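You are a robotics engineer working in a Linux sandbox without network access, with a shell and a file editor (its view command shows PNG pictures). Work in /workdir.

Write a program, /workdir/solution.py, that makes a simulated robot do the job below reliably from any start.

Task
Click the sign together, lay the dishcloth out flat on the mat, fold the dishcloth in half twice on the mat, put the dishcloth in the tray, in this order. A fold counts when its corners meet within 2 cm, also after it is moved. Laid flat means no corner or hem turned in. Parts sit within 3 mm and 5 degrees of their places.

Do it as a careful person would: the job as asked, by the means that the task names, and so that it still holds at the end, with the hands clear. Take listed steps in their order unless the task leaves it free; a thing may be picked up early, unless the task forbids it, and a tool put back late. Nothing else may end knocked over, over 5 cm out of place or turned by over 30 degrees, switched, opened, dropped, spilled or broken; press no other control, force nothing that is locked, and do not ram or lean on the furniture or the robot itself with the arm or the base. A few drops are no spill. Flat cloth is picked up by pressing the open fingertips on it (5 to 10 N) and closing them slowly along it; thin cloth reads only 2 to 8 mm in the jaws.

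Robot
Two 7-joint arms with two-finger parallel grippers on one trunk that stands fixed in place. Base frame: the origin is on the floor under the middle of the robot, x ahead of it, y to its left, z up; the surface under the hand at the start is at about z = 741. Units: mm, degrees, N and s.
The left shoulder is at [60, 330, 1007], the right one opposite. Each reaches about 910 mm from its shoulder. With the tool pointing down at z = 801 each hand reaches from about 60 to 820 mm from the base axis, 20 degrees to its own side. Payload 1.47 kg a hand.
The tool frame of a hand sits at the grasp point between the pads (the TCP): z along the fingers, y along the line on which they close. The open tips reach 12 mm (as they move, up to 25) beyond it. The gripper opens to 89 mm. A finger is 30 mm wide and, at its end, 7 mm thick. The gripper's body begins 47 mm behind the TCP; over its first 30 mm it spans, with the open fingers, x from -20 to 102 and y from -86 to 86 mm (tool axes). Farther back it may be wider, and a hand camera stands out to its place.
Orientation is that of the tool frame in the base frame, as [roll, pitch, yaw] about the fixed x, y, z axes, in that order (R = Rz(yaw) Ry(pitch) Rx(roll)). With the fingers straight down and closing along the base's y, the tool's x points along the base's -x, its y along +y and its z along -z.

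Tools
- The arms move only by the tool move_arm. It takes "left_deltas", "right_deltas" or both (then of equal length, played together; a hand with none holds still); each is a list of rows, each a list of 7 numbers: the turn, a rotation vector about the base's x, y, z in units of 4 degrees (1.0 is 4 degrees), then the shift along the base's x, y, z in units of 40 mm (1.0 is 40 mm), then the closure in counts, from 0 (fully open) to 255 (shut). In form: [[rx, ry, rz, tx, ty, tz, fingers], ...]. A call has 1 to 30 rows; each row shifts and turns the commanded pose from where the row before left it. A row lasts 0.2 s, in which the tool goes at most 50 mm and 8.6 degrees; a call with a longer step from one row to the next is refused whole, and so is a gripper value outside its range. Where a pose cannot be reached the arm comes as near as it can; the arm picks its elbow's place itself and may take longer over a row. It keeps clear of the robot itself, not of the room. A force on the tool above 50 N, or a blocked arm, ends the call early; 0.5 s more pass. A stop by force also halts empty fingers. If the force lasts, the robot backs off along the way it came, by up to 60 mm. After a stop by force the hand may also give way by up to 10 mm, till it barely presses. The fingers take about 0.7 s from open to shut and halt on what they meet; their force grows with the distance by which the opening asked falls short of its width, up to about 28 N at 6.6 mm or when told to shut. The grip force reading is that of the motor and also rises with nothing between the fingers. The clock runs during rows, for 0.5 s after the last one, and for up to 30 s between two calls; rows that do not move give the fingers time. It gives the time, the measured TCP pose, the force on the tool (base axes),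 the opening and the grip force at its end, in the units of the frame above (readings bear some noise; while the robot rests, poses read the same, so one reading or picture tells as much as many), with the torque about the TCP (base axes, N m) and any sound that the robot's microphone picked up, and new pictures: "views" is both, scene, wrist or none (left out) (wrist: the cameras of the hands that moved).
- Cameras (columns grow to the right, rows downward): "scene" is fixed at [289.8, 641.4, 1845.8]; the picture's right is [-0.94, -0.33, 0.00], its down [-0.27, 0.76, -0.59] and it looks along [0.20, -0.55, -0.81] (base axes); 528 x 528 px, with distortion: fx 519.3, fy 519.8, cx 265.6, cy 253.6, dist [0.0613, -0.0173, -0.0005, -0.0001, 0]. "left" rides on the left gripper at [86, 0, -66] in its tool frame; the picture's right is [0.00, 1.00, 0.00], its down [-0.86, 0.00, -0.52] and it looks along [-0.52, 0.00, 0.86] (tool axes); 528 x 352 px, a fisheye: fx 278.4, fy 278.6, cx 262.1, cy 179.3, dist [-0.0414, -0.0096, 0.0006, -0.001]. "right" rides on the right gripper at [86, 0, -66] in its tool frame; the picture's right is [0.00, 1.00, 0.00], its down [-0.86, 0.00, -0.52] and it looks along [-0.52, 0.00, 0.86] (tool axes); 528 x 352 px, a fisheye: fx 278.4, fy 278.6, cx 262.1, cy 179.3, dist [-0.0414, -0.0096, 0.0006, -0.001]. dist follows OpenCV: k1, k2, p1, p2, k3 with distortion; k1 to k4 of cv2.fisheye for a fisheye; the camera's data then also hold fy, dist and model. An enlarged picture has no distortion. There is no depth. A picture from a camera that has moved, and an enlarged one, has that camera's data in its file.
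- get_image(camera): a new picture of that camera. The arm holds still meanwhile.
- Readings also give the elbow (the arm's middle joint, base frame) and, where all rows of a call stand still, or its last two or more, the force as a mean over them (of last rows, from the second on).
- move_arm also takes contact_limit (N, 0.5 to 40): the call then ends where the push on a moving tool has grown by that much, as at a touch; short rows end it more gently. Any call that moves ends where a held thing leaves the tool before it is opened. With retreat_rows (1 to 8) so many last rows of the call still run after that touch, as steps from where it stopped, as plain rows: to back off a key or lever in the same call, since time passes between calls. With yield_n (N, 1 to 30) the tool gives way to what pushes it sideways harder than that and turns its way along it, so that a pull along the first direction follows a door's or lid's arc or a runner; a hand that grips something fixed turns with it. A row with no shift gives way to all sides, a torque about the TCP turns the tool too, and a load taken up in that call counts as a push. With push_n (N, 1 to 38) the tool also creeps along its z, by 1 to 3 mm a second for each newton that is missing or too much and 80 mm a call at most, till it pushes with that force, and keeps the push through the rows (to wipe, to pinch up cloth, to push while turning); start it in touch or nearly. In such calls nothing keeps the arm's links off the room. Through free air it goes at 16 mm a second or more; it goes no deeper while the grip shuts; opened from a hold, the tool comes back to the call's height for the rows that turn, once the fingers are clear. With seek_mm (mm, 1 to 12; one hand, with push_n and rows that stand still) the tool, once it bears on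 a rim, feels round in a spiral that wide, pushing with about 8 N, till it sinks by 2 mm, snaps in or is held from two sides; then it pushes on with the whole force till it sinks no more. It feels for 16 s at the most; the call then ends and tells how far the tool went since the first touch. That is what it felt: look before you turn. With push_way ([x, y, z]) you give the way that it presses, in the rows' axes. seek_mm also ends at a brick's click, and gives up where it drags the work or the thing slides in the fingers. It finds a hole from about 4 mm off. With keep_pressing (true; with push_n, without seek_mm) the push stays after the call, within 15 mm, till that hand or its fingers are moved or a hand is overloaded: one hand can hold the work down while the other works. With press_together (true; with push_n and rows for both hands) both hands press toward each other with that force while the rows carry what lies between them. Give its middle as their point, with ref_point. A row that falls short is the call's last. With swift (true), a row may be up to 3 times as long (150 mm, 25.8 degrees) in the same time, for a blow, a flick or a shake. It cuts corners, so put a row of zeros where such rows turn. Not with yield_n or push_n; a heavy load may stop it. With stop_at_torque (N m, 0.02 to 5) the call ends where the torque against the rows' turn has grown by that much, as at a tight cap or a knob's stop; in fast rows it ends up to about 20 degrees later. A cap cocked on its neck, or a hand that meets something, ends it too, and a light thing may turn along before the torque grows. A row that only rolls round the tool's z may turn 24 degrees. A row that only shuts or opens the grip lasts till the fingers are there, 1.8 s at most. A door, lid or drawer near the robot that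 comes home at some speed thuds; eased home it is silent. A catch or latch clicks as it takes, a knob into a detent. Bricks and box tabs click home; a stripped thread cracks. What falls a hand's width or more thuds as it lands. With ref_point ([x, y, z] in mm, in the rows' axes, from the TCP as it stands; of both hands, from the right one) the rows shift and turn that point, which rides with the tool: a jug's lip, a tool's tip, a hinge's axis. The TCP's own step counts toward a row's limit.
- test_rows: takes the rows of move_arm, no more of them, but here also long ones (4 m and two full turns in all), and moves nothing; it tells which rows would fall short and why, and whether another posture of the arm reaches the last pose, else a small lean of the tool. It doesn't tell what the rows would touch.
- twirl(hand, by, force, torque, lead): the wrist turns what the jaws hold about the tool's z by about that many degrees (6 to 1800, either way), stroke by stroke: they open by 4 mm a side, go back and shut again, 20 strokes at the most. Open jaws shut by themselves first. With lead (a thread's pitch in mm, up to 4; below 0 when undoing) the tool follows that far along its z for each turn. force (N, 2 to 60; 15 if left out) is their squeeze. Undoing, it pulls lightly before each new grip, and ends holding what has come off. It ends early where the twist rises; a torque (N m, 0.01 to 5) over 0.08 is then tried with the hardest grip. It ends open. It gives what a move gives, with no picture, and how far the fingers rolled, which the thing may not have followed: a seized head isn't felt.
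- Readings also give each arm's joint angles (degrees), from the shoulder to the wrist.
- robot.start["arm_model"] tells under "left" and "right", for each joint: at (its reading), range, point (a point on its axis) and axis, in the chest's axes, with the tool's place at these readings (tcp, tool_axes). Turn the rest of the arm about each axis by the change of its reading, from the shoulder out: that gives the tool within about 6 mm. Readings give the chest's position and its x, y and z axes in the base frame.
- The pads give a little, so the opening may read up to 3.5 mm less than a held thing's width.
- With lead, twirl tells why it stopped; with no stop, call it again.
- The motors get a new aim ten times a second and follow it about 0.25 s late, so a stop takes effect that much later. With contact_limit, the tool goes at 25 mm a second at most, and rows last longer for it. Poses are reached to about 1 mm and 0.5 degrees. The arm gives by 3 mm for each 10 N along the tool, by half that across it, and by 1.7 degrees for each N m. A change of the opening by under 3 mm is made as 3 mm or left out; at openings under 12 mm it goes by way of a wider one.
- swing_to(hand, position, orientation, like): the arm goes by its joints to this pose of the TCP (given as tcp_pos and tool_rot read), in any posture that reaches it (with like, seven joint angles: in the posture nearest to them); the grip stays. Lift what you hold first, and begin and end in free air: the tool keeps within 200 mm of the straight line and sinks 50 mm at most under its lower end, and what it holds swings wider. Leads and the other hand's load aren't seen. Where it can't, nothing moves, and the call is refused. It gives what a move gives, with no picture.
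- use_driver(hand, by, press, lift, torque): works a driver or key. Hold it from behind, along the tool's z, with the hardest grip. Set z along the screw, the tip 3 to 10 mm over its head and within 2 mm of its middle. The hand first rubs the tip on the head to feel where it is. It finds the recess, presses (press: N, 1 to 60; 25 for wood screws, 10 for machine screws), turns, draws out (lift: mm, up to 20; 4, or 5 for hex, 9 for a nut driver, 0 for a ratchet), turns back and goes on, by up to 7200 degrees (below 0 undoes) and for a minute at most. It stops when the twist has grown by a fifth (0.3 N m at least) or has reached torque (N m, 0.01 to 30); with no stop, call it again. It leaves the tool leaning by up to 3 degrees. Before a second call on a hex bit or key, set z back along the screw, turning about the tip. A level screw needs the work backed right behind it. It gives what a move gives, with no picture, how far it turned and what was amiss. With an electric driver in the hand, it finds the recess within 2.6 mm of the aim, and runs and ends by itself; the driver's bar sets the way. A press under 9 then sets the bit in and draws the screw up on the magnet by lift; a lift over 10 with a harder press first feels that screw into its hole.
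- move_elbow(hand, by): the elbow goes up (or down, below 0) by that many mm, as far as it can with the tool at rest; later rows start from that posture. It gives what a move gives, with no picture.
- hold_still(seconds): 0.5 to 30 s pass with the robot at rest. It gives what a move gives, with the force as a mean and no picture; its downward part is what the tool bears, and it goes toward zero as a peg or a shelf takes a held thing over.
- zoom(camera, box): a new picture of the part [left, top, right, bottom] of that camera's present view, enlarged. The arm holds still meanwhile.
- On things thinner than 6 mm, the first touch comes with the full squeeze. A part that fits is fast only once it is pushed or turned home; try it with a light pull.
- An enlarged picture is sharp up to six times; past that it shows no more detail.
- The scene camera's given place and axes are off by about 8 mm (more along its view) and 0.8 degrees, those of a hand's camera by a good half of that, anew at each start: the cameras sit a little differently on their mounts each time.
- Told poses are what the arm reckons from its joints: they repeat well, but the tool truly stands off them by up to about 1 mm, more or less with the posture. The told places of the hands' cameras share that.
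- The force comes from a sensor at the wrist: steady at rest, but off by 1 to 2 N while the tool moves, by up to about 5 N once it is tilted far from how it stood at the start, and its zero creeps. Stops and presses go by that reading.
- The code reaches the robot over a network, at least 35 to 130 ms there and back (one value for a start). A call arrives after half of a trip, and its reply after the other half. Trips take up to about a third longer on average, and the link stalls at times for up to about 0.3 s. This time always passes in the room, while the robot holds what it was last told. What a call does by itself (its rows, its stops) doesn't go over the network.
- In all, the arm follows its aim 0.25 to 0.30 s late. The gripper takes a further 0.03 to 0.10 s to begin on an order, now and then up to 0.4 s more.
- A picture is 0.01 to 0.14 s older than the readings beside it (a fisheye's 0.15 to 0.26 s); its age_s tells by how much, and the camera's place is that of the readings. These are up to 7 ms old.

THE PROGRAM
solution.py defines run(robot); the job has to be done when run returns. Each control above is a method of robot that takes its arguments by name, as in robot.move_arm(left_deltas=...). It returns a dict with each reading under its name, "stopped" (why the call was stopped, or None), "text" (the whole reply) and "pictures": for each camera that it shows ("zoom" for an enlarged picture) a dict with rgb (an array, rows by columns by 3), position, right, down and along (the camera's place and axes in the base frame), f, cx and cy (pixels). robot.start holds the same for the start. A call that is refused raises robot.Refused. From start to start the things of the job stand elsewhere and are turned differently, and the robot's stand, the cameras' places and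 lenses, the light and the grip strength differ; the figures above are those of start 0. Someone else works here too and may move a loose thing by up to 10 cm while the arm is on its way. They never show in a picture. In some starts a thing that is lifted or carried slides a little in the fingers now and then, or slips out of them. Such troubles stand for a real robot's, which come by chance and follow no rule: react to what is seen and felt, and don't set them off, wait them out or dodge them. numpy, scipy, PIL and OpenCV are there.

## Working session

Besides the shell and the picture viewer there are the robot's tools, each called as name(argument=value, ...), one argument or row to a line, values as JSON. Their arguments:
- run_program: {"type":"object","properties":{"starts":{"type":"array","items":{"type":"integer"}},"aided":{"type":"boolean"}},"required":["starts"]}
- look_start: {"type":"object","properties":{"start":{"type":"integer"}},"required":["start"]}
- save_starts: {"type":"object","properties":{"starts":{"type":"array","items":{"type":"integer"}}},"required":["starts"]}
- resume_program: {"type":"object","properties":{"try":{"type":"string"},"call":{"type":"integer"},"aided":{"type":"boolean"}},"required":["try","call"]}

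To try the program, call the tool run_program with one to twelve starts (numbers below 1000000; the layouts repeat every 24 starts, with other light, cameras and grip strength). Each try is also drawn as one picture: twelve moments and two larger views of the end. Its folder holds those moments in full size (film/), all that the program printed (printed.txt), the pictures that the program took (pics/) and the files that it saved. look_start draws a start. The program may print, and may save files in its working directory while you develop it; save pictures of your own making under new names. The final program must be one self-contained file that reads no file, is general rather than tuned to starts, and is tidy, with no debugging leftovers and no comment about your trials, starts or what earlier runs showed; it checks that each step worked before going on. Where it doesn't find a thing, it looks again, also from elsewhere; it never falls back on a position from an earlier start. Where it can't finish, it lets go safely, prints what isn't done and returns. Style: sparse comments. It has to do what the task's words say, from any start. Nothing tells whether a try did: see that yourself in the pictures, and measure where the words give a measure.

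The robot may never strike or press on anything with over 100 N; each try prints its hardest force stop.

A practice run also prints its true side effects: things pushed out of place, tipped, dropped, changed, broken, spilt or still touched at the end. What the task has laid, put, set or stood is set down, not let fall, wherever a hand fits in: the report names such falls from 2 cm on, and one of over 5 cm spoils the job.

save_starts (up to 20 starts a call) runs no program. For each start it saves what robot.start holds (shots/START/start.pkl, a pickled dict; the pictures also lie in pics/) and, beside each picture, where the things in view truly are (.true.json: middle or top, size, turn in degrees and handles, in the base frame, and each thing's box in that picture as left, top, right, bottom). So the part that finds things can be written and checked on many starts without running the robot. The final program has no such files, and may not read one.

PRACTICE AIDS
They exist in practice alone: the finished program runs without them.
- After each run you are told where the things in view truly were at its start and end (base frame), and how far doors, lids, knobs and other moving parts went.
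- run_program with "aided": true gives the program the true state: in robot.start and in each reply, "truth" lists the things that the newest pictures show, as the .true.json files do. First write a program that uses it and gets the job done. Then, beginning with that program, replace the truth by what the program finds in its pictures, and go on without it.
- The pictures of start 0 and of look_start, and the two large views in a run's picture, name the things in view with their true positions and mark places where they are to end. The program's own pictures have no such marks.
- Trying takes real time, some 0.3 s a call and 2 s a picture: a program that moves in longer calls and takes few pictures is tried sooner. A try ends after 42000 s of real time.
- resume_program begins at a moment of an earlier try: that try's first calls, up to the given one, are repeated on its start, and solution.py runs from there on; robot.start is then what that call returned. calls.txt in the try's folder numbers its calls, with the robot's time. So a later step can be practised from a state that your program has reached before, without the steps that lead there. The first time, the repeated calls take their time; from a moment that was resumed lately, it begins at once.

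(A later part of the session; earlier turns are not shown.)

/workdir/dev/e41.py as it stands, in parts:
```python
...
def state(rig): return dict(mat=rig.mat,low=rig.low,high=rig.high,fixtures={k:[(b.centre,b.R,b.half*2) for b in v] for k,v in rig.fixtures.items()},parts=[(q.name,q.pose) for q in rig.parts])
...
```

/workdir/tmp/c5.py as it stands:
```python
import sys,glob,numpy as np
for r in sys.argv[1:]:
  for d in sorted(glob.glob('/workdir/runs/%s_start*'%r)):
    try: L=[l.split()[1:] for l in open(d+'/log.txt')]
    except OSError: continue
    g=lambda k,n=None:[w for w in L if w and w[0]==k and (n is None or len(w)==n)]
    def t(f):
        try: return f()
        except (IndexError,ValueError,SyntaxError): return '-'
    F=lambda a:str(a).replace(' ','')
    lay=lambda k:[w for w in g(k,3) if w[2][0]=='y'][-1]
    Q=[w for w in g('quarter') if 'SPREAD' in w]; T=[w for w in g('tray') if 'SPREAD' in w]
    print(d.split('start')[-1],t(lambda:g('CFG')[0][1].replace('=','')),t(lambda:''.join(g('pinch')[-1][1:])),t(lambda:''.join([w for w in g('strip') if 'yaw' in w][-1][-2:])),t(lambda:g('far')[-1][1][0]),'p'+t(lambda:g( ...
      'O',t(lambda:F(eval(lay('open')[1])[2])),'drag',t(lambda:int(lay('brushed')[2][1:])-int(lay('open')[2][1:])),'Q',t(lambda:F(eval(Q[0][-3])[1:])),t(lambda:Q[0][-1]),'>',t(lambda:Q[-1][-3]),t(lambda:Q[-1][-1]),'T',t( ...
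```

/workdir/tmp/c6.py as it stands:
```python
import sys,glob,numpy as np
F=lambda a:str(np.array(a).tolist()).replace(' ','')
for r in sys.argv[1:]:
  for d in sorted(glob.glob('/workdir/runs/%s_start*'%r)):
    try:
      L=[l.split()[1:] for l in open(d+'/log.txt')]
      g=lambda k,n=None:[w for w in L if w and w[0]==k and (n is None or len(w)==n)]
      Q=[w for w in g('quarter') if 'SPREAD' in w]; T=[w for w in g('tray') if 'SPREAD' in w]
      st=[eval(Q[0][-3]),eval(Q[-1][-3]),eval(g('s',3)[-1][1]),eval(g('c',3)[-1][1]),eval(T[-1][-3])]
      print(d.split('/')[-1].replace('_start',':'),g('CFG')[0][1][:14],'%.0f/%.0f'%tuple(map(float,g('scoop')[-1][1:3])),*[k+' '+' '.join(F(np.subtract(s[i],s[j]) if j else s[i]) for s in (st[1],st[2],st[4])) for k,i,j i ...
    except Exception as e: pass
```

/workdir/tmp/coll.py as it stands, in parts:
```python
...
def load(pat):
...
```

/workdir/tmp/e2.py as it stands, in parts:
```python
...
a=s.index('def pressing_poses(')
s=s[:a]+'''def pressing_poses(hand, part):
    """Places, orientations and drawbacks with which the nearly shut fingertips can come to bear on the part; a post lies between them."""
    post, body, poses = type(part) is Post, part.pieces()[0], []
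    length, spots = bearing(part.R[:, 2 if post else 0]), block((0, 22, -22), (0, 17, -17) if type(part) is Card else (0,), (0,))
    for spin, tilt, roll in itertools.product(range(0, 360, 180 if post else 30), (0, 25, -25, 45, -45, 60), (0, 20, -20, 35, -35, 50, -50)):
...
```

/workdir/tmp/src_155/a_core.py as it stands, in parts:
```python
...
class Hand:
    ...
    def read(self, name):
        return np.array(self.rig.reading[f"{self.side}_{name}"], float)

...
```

```bash
cd /workdir; python3 tmp/c6.py 156 | cut -c1-200; python3 tmp/c5.py 156 | cut -c1-130; tail -22 runs/156_start86/log.txt | cut -c1-160; grep -B12 -A6 FAILED runs/156_start85/log.txt | cut -c1-160
```

```text
156:72 H=110,Hs=125 6/3 c0 [1,-3,-2] [1,-3,-2] [0,-3,-6] c2 [6,1,1] [5,-1,1] [6,-1,1] c32 [-1,-5,9] [-2,-7,10] [-6,-7,2] 10
156:75 H=110,Hs=125 4/3 c0 [-2,-5,-1] [-3,-4,-1] [-4,-4,-6] c2 [5,0,2] [5,0,2] [5,1,1] c32 [-2,0,8] [-3,-1,8] [-4,1,4] 13
156:76 H=110,Hs=125 6/3 c0 [-2,0,-1] [-2,-1,-1] [-3,-1,-3] c2 [2,7,2] [1,3,2] [2,2,4] c32 [-2,-2,6] [-3,-4,7] [-5,-4,2] 9
156:77 H=110,Hs=125 4/3 c0 [0,-5,-2] [0,-5,-2] [-2,-5,-7] c2 [1,-4,1] [1,-5,1] [1,-4,-1] c32 [-1,3,5] [-4,-3,7] [-10,-5,-2] 13
156:78 H=100,Hs=135,l 6/3 c0 [2,-5,-2] [1,-5,-2] [0,-3,-6] c2 [2,-2,1] [2,-2,1] [2,-2,1] c32 [5,-1,6] [4,-3,6] [-2,-2,0] 7
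156:79 H=100,Hs=135,l 7/3 c0 [-2,-2,-1] [-3,-2,-1] [-3,-2,-4] c2 [4,-1,2] [4,-2,2] [4,0,1] c32 [1,-7,9] [-1,-6,9] [-8,-4,-1] 9
156:80 H=100,Hs=135,l 4/4 c0 [1,-4,-1] [0,-4,-2] [1,-3,-5] c2 [3,-3,2] [3,-4,1] [2,-5,-1] c32 [0,3,9] [-2,1,9] [-3,1,6] 10
156:82 H=100,Hs=135,l 4/4 c0 [-1,-5,-1] [-1,-5,-1] [-2,-3,-6] c2 [4,3,1] [4,1,1] [7,0,2] c32 [-2,-1,4] [-4,-3,5] [-8,-4,-4] 12
156:85 H=80,Hs=80 3/3 c0 [-2,-6,-1] [-2,-6,-1] [-1,-2,-6] c2 [5,0,2] [5,0,2] [4,1,4] c32 [2,-5,4] [1,-5,5] [-8,-3,-6] 11
156:86 H=80,Hs=80 3/3 c0 [1,-6,-2] [1,-6,-2] [-5,-4,-1] c2 [4,-2,1] [4,-2,1] [-1,-5,2] c32 [5,-1,5] [2,-4,6] [-15,4,1] 16
156:94 H=80,Hs=80 9/4 c0 [0,-5,-2] [0,-6,-2] [3,-4,-2] c2 [17,15,0] [16,15,0] [2,20,0] c32 [3,3,8] [-3,-4,9] [-1,-5,9] 24
156:95 H=80,Hs=80 6/3 c0 [-1,-6,-1] [-1,-6,-1] [-2,-3,-7] c2 [5,-3,2] [5,-3,2] [5,2,2] c32 [4,-1,7] [1,-4,8] [-3,-2,0] 12
72 H110,Hs125 [2.4,2.4] [1,-3][6,-5] r p0 sc 8/5 6/3 O [13,-16,18] drag 3 Q [[5,-1,1],[11,0,11]] 17 > [[1,-3,-2],[6,1,1],[5,-4,10]
75 H110,Hs125 [5.6,2.3] [-3,-4][4,-7] r p24 sc 9/6 4/3 O [10,-9,17] drag 2 Q [[5,0,2],[10,5,10]] 20 > [[-2,-5,-1],[5,0,2],[3,0,10]
76 H110,Hs125 [2.3,2.3] [-2,0][5,-7] r p3 sc 6/5 6/3 O [10,-1,15] drag 0 Q [[2,6,2],[7,8,10]] 17 > [[-2,0,-1],[2,7,2],[0,5,8]] 10 
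77 H110,Hs125 [2.4,3.1] [0,-5][2,-7] r p0 sc 7/6 4/3 O [5,-10,16] drag 4 Q [[1,-5,2],[7,3,9]] 15 > [[0,-5,-2],[1,-4,1],[0,-1,6]] 9
78 H100,Hs135,ln-18 [2.4,2.4] [1,-4][5,-7] l p0 sc 8/7 6/3 O [8,-5,12] drag 26 Q [[2,-2,1],[8,-3,10]] 14 > [[2,-5,-2],[2,-2,1],[7,
79 H100,Hs135,ln-18 [2.4,2.4] [-3,-2][5,-7] r p26 sc 8/6 7/3 O [9,-10,17] drag 0 Q [[4,0,2],[9,-7,13]] 19 > [[-2,-2,-1],[4,-1,2],[
80 H100,Hs135,ln-18 [2.4,3.2] [0,-4][3,-7] r p0 sc 8/7 4/4 O [8,-12,15] drag 1 Q [[4,-4,2],[9,5,10]] 17 > [[1,-4,-1],[3,-3,2],[3,0
82 H100,Hs135,ln-18 [2.4,2.4] [-2,-5][3,-6] r p0 sc 9/6 4/4 O [12,-3,14] drag 3 Q [[5,3,2],[9,6,7]] 17 > [[-1,-5,-1],[4,3,1],[2,2,
85 H80,Hs80 [2.3,2.3] [-2,-5][6,-8] r p17 sc 6/5 3/3 O [10,-10,16] drag 0 Q [[5,1,1],[9,-4,8]] 14 > [[-2,-6,-1],[5,0,2],[7,-5,6]] 
86 H80,Hs80 [2.5,3.1] [2,-6][5,-6] r p0 sc 7/6 3/3 O [11,-7,13] drag 4 Q [[5,-2,1],[11,-4,7]] 14 > [[1,-6,-2],[4,-2,1],[9,-3,6]] 1
94 H80,Hs80 [2.3,2.3] [-1,-5][13,-2] r p0 sc 10/9 6/4 9/4 O [27,1,18] drag 4 Q [[17,15,-1],[21,19,10]] 34 > [[0,-5,-2],[17,15,0],[
95 H80,Hs80 [2.5,4.3] [-1,-6][5,-7] r p3 sc 8/7 6/3 O [9,-11,16] drag 1 Q [[5,-3,2],[9,-6,10]] 15 > [[-1,-6,-1],[5,-3,2],[9,-4,9]]
#71 miss 4.7 roll 2.13 [ 541.4 -225.3  764.2] [-4.  -1.  12.1]
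#72 miss -1.4 roll 2.36 [ 541.5 -225.6  764.3] [-2.4 -1.5 10.1]
#74 scoop 7.1 6.5
#76 top 0 [[1,-6,-1],[13,-227,137],[16,-223,130]] y202
#78 far right 0.96 97.0 [-5,-4,0]
#80 down [[1,-6,-1],[3,-74,13],[7,-74,6]] y200
#82 open [[1,-6,-2],[4,-2,3],[11,-7,13]] y200
#84 brushed [[2,-6,-2],[4,-2,1],[11,-4,7]] y204
#93 tray sure 0.87 [ 628. -492.  740.] 6.0
#103 quarter [[8,198,1],[9,204,3],[5,201,4],[-1,198,10]]
#103 quarter m0.97 a1.02 yaw 102 [[2,-6,-2],[5,-2,1],[11,-4,7]] SPREAD 14
#127 quarter [[10,192,1],[10,198,3],[6,195,4],[2,194,9]]
#127 quarter m0.96 a1.01 yaw 100 [[1,-6,-2],[4,-2,1],[9,-3,6]] SPREAD 11
#127 way 17.5 [-0.02  0.21 -0.98] heading -84
#132 miss -3.2 roll 4.87 [519.6 -46.5 767.2] [-3.5 -3.2 10.9]
#134 scoop 3.1 2.8
#135 s [[1,-6,-2],[4,-2,1],[6,-6,7]] y204
#138 c [[1,-6,-1],[4,-3,2],[-6,-14,3]] y-328
#149 tray sure 0.50 [ 692. -698.  740.] 45.0
#150 tray [[45,-334,0],[45,-328,1],[42,-332,3],[54,-341,4]]
#150 tray m-0.08 a0.04 yaw 39 [[-5,-4,-1],[-1,-5,2],[-16,-1,3]] SPREAD 16
#152 end [[45,-334,0],[45,-328,1],[42,-332,3],[54,-341,4]] spread 16
#0 CFG H=80,Hs=80
#13 open [[-168,597,0],[-225,330,-44],[131,208,1],[195,474,10]]
#13 open m0.85 a0.89 yaw -17 at [-22,398] warp 25 err 27 w [279,283]
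#13 slide [(0.2, '[160,-105,24]'), (11.3, '[-95,-105,24]')]
#20 FAILED stopped in row 10 (right hand): the force on the tool passed its limit at 50 N (the readings are from after the stop); the commanded pose is now the 
#35 open [[-210,222,-56],[-210,503,-52],[144,476,4],[134,206,1]]
#35 open m0.76 a0.78 yaw -4 at [-58,354] warp 6 err 58 w [282,278]
#35 slide [(0.2, '[160,-105,24]'), (11.3, '[-75,-105,24]')]
#55 open [[131,-198,1],[-149,-196,1],[-139,203,1],[136,200,1]]
#55 open m0.92 a0.96 yaw 88 at [-2,8] warp 4 err 4 w [285,278]
#61 tray sure 0.87 [ 504. -436.  740.] 6.0
```

```bash
cd /workdir; python3 - <<'E'
import pickle,glob,numpy as np
for f in sorted(glob.glob('runs/155_start*/state.pkl'))+['states/85.pkl']:
    s=pickle.load(open(f,'rb')); print(f,(s['low']-s['mat'][0][:2]).round(),(s['high']-s['mat'][0][:2]).round())
E
ls runs/156_start85 runs/156_start85/film; sed -n 12,24p runs/156_start85/calls.txt
```

```text
runs/155_start132/state.pkl [-194. -672.] [534. 694.]
runs/155_start139/state.pkl [-198. -692.] [526. 692.]
runs/155_start143/state.pkl [-196. -672.] [530. 696.]
runs/155_start148/state.pkl [-196. -572.] [532. 696.]
runs/155_start156/state.pkl [-194. -672.] [534. 694.]
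runs/155_start157/state.pkl [-198. -670.] [536. 696.]
runs/155_start158/state.pkl [-196. -672.] [484. 694.]
runs/155_start159/state.pkl [-196. -692.] [536. 694.]
runs/155_start160/state.pkl [-196. -622.] [534. 696.]
runs/155_start161/state.pkl [-196. -694.] [536. 694.]
runs/155_start162/state.pkl [-196. -694.] [534. 692.]
states/85.pkl [-200. -672.] [536. 692.]
runs/156_start85:
calls.txt
film
film.png
log.txt
pics
printed.txt
solution.py
state.pkl

runs/156_start85/film:
00_0s.png
01_22s.png
02_47s.png
03_69s.png
04_95s.png
05_117s.png
06_149s.png
07_180s.png
08_205s.png
09_235s.png
10_291s.png
11_320s.png
12 21.3 s get_image
13 22.2 s get_image
14 25.7 s move_arm
15 27.7 s swing_to
16 29.8 s move_arm
17 32.7 s swing_to
18 35.2 s move_arm
19 36.8 s move_arm
20 39.3 s move_arm
21 41.0 s move_arm
22 42.6 s move_arm
23 44.9 s swing_to
24 47.4 s swing_to
```

```bash
cd /workdir; cat > tmp/c8.py <<'E'
import glob,re,numpy as np,sys
rows=[]
for f in sorted(glob.glob('/workdir/runs/1[3-9]*_start*/log.txt')):
    if int(f.split('/')[-2][:3])<int(sys.argv[1]): continue
    s=open(f).read(); S=re.findall(r'strip m(\S+) a(\S+) yaw \S+ B-T left,right (\S+) (\S+)',s); P=re.findall(r'pinch (\[.*\])',s)
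    O=re.findall(r'open m\S+ a\S+ yaw (\S+) at \S+ warp (\S+) err (\S+) w (\S+)',s)
    T=re.findall(r'tray m\S+ a\S+ yaw \S+ (\S+) SPREAD (\d+)',s); Q=re.findall(r'quarter m\S+ a\S+ yaw \S+ (\S+) SPREAD (\d+)',s)
    if S and P:
        b=np.r_[eval(S[0][2]),eval(S[0][3])]; rows.append(b)
        if np.abs(b-(0,-4,4,-6)).max()>7: print(f.split('/')[-2],re.findall(r'CFG (.*)',s)[:1],O[-1],P[-1],S[0],'sc',re.findall(r'scoop (.*)',s)[:1],'Q',[q[1] for q in Q],'T',[t[1] for t in T])
rows=np.array(rows); print(len(rows),np.median(rows,0),np.percentile(rows,[5,95],axis=0))
E
python3 tmp/c8.py 131 | cut -c1-210
```

```text
Traceback (most recent call last):
  File "/workdir/tmp/c8.py", line 10, in <module>
    if np.abs(b-(0,-4,4,-6)).max()>7: print(f.split('/')[-2],re.findall(r'CFG (.*)',s)[:1],O[-1],P[-1],S[0],'sc',re.findall(r'scoop (.*)',s)[:1],'Q',[q[1] for q in Q],'T',[t[1] for t in T])
                                                                                           ~^^^^
IndexError: list index out of range
```

```bash
cd /workdir; ls; cat src/dbg.py; wc -l src/*.py
```

```text
dev
fin.sh
lastz.sh
lastz2.sh
lg.sh
mk.sh
ms.sh
ov.sh
pics
pk.sh
runs
shots
solution.py
src
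start0
states
tmp

# ======== development only
import pickle, time
np.set_printoptions(precision=2, suppress=True, linewidth=200)
LOG = []; CAP=1300; VERBOSE=False
_call = Rig.call
def _logged(self, control, **a):
    if len(LOG)>CAP: raise Hopeless("call cap")
    r = _call(self, control, **a); LOG.append(r); return r
Rig.call = _logged
def show(h, tag=''):
    r = h.rig.reading; s = h.side
    extra = ' / '.join(l for l in r['text'].split('\n') if l and not l.startswith(('left_', 'right_', 'chest', 'time', 'left joints', 'right joints')))
    print(tag, '#%d' % len(LOG), 't', r['time'], s[0], r[s + '_tcp_pos'], r[s + '_tool_rot'], 'F', r[s + '_ft_force'], 'T', r[s + '_wrist_torque'], 'w', r[s + '_gripper_width'], 'q', np.round(r[s + '_joint angles']).astype(int).tolist(), extra)
def truth(rig, name, say=True):
    for r in LOG[::-1] + [rig.robot.start]:
        t = [t for t in r.get('truth') or [] if t['name'] == name]
        if t:
            if say: print('  T', name, [(k.get('centre', k.get('top')), k.get('yaw'), k.get('tilt'), k.get('foot_top_z')) for k in t])
            return t
def dzoom(h, P, size):
    p, R = h.p, h.R
    Q = np.array([[0, 1, 0], [-.8567, 0, -.5158], [-.5158, 0, .8567]]) @ (R.T @ (P - p) - [86, 0, -66])
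    r = np.hypot(Q[0], Q[1]) + 1e-9; th = np.arctan2(r, Q[2]); d = th * (1 - .0414 * th ** 2)
    u = 278 * d * Q[:2] / r + [264, 176]; hw = min(174, size / 2 / norm(Q) * 278); u = np.clip(u, hw, [528 - hw, 352 - hw])
    return h.rig.call('zoom', camera=h.side, box=[int(u[0] - hw), int(u[1] - hw), int(u[0] + hw), int(u[1] + hw)])['pictures']['zoom']
def dlook(P, yaw, elev, dist):
    R = tool(yaw, 90 - elev + 31)
    return np.array(P) - R @ [-.5158, 0, .8567] * dist - R @ [86, 0, -66], R
def nextcfg():
    import fcntl; lock=open('/workdir/dev/lock','w'); fcntl.flock(lock,fcntl.LOCK_EX)
    L = open('/workdir/dev/cfgs.txt').read().strip().split('\n'); open('/workdir/dev/cfgs.txt', 'w').write('\n'.join(L[1:]) + '\n'); print('CFG', L[0]); return eval('dict(%s)' % L[0])
def true_part(t):
    cls={'sign foot':Foot,'sign post':Post,'card frame':Frame,'offer card':Card,'header clip':Clip}[t['name']]
    R=turn(Z,t['yaw'])
    if cls is Post and t['tilt']>45: R=R@turn(Y,90)
    if cls is Card: R=R@turn(X,-t['tilt'])
    q=cls(np.zeros(3),R); q.place(np.array(t['centre'],float)-R[:,2]*q.height/2,R)
    if cls in (Foot,Frame) and q.p[2]<745: q.place(at(q.p,TABLE),R)
    return q
def true_scene(rig,T):
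    M=np.array(T['mat'][0]['top']); F=at(M+[225,100,0],740)
    rig.parts=[Foot(F,turn(Z,-90))]+[true_part(t) for n in ('sign post','card frame','offer card','header clip') for t in T[n]]
    c=T['offer card'][0]; rig.fixtures['block']=[Box(at(np.array(c['centre'])-heading(c['yaw']+90)*1.5,TABLE+10),turn(Z,c['yaw']),(76,28,20))]
    t=T['show tray'][0]; rig.tray=Box(at(t['top'],772),turn(Z,t['yaw']+90),(412,280,64)); rig.fixtures['tray']=walls(rig.tray)
    t=T['leaflet'][0] if 'leaflet' in T else dict(centre=F+[185,30,0],yaw=-90)
    c=np.array(t['centre'],float); R=turn(Z,t['yaw'])
    rig.fixtures['leaflet']=[Box(at(c,873)+R@[0,s*46,0],R@turn(X,s*19),(420,10,282)) for s in (1,-1)]
    return M
_measure=measure; SHOTS=[]; KEEP=False; KEEP_HUNT=True; MUTE=None
def measure(rig,part,views,*a,**k):
    p0,R0=part.centre,part.R; before=part.pose; s=_measure(rig,part,views,*a,**k)
    if KEEP: pickle.dump(dict(name=part.name,before=before,after=part.pose,held=bool(part.holder),a=a,k=k,screens=[(b.centre,b.R,b.half*2) for b in screens(rig,part)],views=[({**v.picture,'rgb':cv2.imencode('.png',v.picture['rgb'])[1]},v.p,v.R,v.width,v.mount) for v in views]),open('m%03d.pkl'%len(SHOTS),'wb'))
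    if MUTE is not None: MUTE.append(s)
    else: (dbg if s<.62 or norm(part.centre-p0)>3.5 else dbg2)('  meas m%d'%len(SHOTS),part.name,'sup %.2f'%s,part.centre.round(1),'d',(part.centre-p0).round(1),turn_between(R0,part.R).round(1))
    for v in views:
        im=(255*(v.rgb/255)**.7).astype(np.uint8); pts=np.vstack([outline(v,placed(m.look()[0],*m.pose),screens(rig,m),2)[0] for m in rig.parts if m.stands_on(part)])
        for u in v.project(pts): cv2.circle(im,tuple((u*8).round().astype(int).tolist()),11,(0,255,0),-1,shift=3)
        cv2.putText(im,'%d %s %.2f'%(len(LOG),part.name,s),(5,30),0,1,(255,0,255),2); cv2.imwrite('m%03d.jpg'%len(SHOTS),im[...,::-1]); SHOTS.append(0)
    return s
def all_truth(rig):
    T={}
    for r in [rig.robot.start]+LOG:
        for t in r.get('truth') or []: T.setdefault(t['name'],{})[tuple(np.round(np.array(t.get('centre',t.get('top')))/30)) if 'post' in t['name'] else 0]=t
    return {k:list(v.values()) for k,v in T.items()}

def dbg2(*a): print('#%d'%len(LOG),*a,file=open('log.txt','a'))
def dbg(*a): dbg2(*a); QUIET or print('#%d'%len(LOG),*a)
QUIET=True
def _failed(self,*a):
    import traceback; dbg2('FAILED',*a,'<',' '.join(f.name for f in traceback.extract_stack()[-2:-7:-1])); Exception.__init__(self,*a)
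Failed.__init__=_failed
_rec=recognise
def recognise(rig,part,eye):
    global MUTE
    MUTE=[]; ok=_rec(rig,part,eye); (dbg2 if ok else dbg)(' rec m%d'%len(SHOTS),part.name,ok,np.round(MUTE,2),part.centre.round()); MUTE=None
    return ok
def corners_true(rig,fresh=False):
    if fresh: rig.call('get_image',camera='scene')
    t=truth(rig,'dishcloth',False)
    return np.array(t[0]['own_corners'])[ORDER or [0,1,2,3]] if t else np.zeros((4,3))
def spread(C): return max(norm(a-c) for a in C for c in C)
def fmt(a): return str(np.round(a).astype(int).tolist()).replace(' ','')
ORDER=[]
def report(rig,cloth,tag):
    C=corners_true(rig,True); M=rig.mat[0]; head='%s m%.2f a%.2f yaw %.0f'%(tag,cloth.match,cloth.area/cloth.size.prod(),cloth.yaw)
    if not C.any(): return dbg(head)
    dbg2(tag,fmt(C-M))
    if tag in ('open','cover'):
        C0=np.array(truth(rig,'dishcloth',False)[0]['own_corners']); ORDER[:]=[int(((C0-C0.mean(0))@d).argmax()) for d in ((-1,-1,0),(-1,1,0),(1,1,0),(1,-1,0))]
        err=max(min(norm(c[:2]-k[:2]) for k in cloth.corners) for c in C)
        return dbg(head,'at',fmt((cloth.p-M)[:2]),'warp %.0f err %.0f'%(cloth.warp,err),'w',fmt(cloth.widths))
    v=cloth.R[:,0]*np.sign(cloth.R[1,0]); u=np.cross(v,Z)*CFG['way']
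    if tag=='strip': return dbg(head,'B-T left,right',fmt((C[0]-C[1])@np.array([u,v]).T),fmt((C[3]-C[2])@np.array([u,v]).T))
    dbg(head,fmt((C[[0,2,3]]-C[1])@np.array([u,v,Z]).T),'SPREAD %.0f'%spread(C))
def hung(rig,tag,u):
    C=corners_true(rig,True); w=[float(h.width) for h in rig.hands if h.opening==0]
    if not C.any(): return dbg(tag,w)
    if spread(C)>200: return dbg(tag,fmt((C[0]-C[1])@np.array([u,-Z]).T),fmt((C[3]-C[2])@np.array([u,-Z]).T),w)
    u=u*np.sign((truth(rig,'dishcloth',False)[0]['centre']-C.mean(0))@u); dbg(tag,fmt((C[[0,2,3]]-C[1])@np.array([u,-Z]).T),'S%.0f'%spread(C),w)
def recall(robot):
    p=[t for t in robot.start['truth'] if t['name']=='dishcloth'][0]['centre']
    for n in range(24):
        for f in __import__('glob').glob('/workdir/shots/%d/pics/*.true.json'%n):
            j=__import__('json').load(open(f)); j=j if isinstance(j,list) else next(v for v in j.values() if isinstance(v,list))
            if any(t['name']=='dishcloth' and norm(np.subtract(t['centre'],p))<2.5 for t in j):
                rig=restore(robot,sorted(__import__('glob').glob('/workdir/states/%d.pkl'%(72+n)))[0]); fake_sign(rig); rig.layout=72+n; return rig
def keep(rig,name='state.pkl'):
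    pickle.dump(dict(tray=(rig.tray.centre,rig.tray.R,rig.tray.half*2),mat=rig.mat,low=rig.low,high=rig.high,fixtures={k:[(b.centre,b.R,b.half*2) for b in v] for k,v in rig.fixtures.items()},parts=[(q.name,q.pose) for q in rig.parts],mounts=[h.eye.mount for h in rig.hands]),open(name,'wb'))
def restore(robot,path):
    st=pickle.load(open(path,'rb')); rig=Rig(robot); rig.mat,rig.low,rig.high=st['mat'],st['low'],st['high']
    rig.fixtures={k:[Box(*b) for b in v] for k,v in st['fixtures'].items()}
    if len(rig.fixtures['tray'])==1: rig.tray=rig.fixtures['tray'][0]
    else: rig.tray=Box(*st['tray'])
    rig.fixtures['tray']=walls(rig.tray)
    rig.parts=[{'foot':Foot,'post':Post,'frame':Frame,'card':Card,'clip':Clip}[n](*pose) for n,pose in st['parts']]
    for h,m in zip(rig.hands,st['mounts']): h.eye.mount,h.eye.calibrated=m,True
    return rig
def fake_sign(rig):
    f=rig.all(Foot)[0]; rig.fixtures['sign']=[Box(f.p+Z*85,f.R,(96,22,170))]
CFG=dict(Hs=110,ln=-27,film=0,snap=0,hd=0,iron=8,w0=45,pn=6,bite=25,sh=3.5,zb=7,d1=17,pull=0,way=-1,H=85,dx=62,gx=65,px=530,al=12,v=12,so=-3)
def peek(rig,tag,zoom=None):
    C=corners_true(rig,True); dbg(tag,fmt(C-rig.mat[0]),'spread %.0f'%spread(C) if spread(C)<100 else '')
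    return C
def shot(rig,tag):
    if not CFG['pics']: return
    peek(rig,tag); pic=LOG[-1]['pictures']['scene']; v=View(pic,Z,np.eye(3),0); u=v.project(at(rig.mat[0],800)); u=np.clip(u,110,418)
    rig.call('zoom',camera='scene',box=[int(k) for k in (*(u-110),*(u+110))])
def trace(rig,tag,way,second):
    if second or not CFG['trace']: return
    C=corners_true(rig,True); a,b=rig.left.p,rig.right.p; u=unit(at(a-b,0)); d=(C-(a+b)/2)@u
    dbg2(tag,'hem %.1f'%d.mean(),fmt(d)); CFG.setdefault('hems',[]).append(round(d.mean(),1))
def scene_box(rig,P,hw):
    pic=[r for r in LOG if 'scene' in (r.get('pictures') or {})][-1]['pictures']['scene']; u=np.clip(View(pic,Z,np.eye(3),0).project(P),hw,528-hw)
    return [int(k) for k in (*(u-hw),*(u+hw))]
def laid(rig,tag,u,v):
    C=corners_true(rig,True)
    if not C.any(): return dbg(tag)
    dbg(tag,fmt((C[[0,2,3]]-C[1])@np.array([u,v,Z]).T),'y%.0f'%(C[1]-rig.mat[0])[1])
def QUIETLY(f,*a):
    global QUIET
    q,QUIET=QUIET,True; f(*a); QUIET=q
def sign_report(rig):
    T=rig.call('get_image',camera='scene').get('truth') or []
    f=[t for t in T if t['name']=='sign foot']
    if f: dbg('SIGN',*[t['name'].split()[-1]+fmt(np.subtract(t['centre'],at(f[0]['centre'],0))) for t in T if t['name'] in ('sign post','card frame','offer card','header clip')])
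   416 src/a_core.py
    81 src/b_view.py
   124 src/c_fit.py
   259 src/d_parts.py
   146 src/dbg.py
   461 src/e_chart.py
   160 src/f_plan.py
   436 src/g_sign.py
   261 src/h_cloth.py
   222 src/i_fold.py
    91 src/j_main.py
  2657 total
```

```bash
cd /workdir; cat src/j_main.py; cat fin.sh mk.sh; cat dev/e70.py
```

```text
# ---------------------------------------------------------------- the job

def persist(rig, step, *arguments):
    """Runs a step, which begins by looking, until it has worked."""
    for attempt in range(3):
        try:
            return step(rig, attempt, *arguments)
        except Failed as why:
            print(f"Trying again: {why}.")
            back_off(rig)
    raise Hopeless("it failed three times")


def first_fold(rig, attempt):
    cloth = lay_out(rig, rig.mat[0] + Y * (0 if attempt else 350))
    rig.left_to_do.pop("laying the cloth out", None)
    with contextlib.suppress(Failed):
        see_tray(rig)
    place, yaw = strip_place(rig)
    dbg('place', fmt(place - rig.mat[0]), round(yaw)); ORDER[:] = [ORDER[i] for i in (1, 2, 3, 0)]  #dbg
    fold_lengthwise(rig, cloth, place, yaw)
    return place


def second_fold(rig, attempt, place):
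    strip = see_cloth(rig, place, HALF)
    report(rig, strip, 'strip')  #dbg
    if not strip.is_neat(0.88 - 0.03 * attempt):
        raise Failed("the first fold is not neat")
    return fold_across(rig, strip, (1.7, 20) if attempt else (4.55, 9))


def into_tray(rig, attempt, place):
    see_tray(rig)
    quarter = see_cloth(rig, place, QUARTER)
    report(rig, quarter, 'quarter'); rig.right.eye.zoom(quarter.p, 260)  #dbg
    if not quarter.is_neat(0.88 - 0.03 * attempt):
        raise Failed("the second fold is not neat")
    smooth(rig, quarter)
    quarter = see_cloth(rig, place, QUARTER)
    report(rig, quarter, 'quarter')  #dbg
    rig.left_to_do.pop("folding the cloth", None)
    put_away(rig, quarter, CFG['bite'] + 3 * attempt)


def check_tray(rig, attempt):
    laid = Cloth(see_tray(rig), QUARTER)
    report(rig, laid, 'tray'); rig.right.eye.zoom(laid.p, 300)  #dbg
    if laid.match < 0.7:
        raise Hopeless("the cloth does not lie folded in the tray")


def withdraw(rig):
    """Sets down whatever is still held and takes the hands away."""
    for hand in rig.hands:
        with contextlib.suppress(Failed):
            if hand.held:
                put_aside(hand)
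    for hand in rig.hands * 2:
        with contextlib.suppress(Failed):
            back_off(rig)
            hand.park()


def do_sign(rig):
    build_sign(rig)
    rig.left_to_do.pop("clicking the sign together")


def do_cloth(rig):
    place = persist(rig, first_fold)
    place = persist(rig, second_fold, place)
    persist(rig, into_tray, place)
    persist(rig, check_tray)
    rig.left_to_do.pop("putting the cloth in the tray")


def run(robot):
    rig = Rig(robot)
    rig.left_to_do = dict.fromkeys(("clicking the sign together", "laying the cloth out", "folding the cloth", "putting the cloth in the tray"))
    try:
        survey(rig)
        do_sign(rig)
        keep(rig); sign_report(rig)  #dbg
        do_cloth(rig)
    except (Failed, Hopeless) as why:
        print(f"Stopped: {why}.")
    withdraw(rig)
    print(f"Not done: {'; '.join(rig.left_to_do)}." if rig.left_to_do else "Done.")
#!/bin/bash
# final build: src without dbg lines, CFG inlined
cd /workdir; python3 - <<'P'
import glob,re
s=''.join(open(f).read() for f in sorted(glob.glob('src/[a-z]_*.py')))
s=''.join(l for l in s.splitlines(True) if not l.rstrip().endswith('#dbg'))
CFG=eval(re.search(r"CFG=(dict\(.*\))",open('src/dbg.py').read())[1])
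s=re.sub(r"CFG\['(\w+)'\]",lambda m:repr(CFG[m[1]]),s)
open('solution.py','w').write(s)
P
python3 -m pyflakes solution.py 2>/dev/null; grep -nE "dbg|CFG|report\(" solution.py
#!/bin/bash
cd /workdir; cat src/[a-z]_*.py src/dbg.py dev/$1.py > solution.py
```

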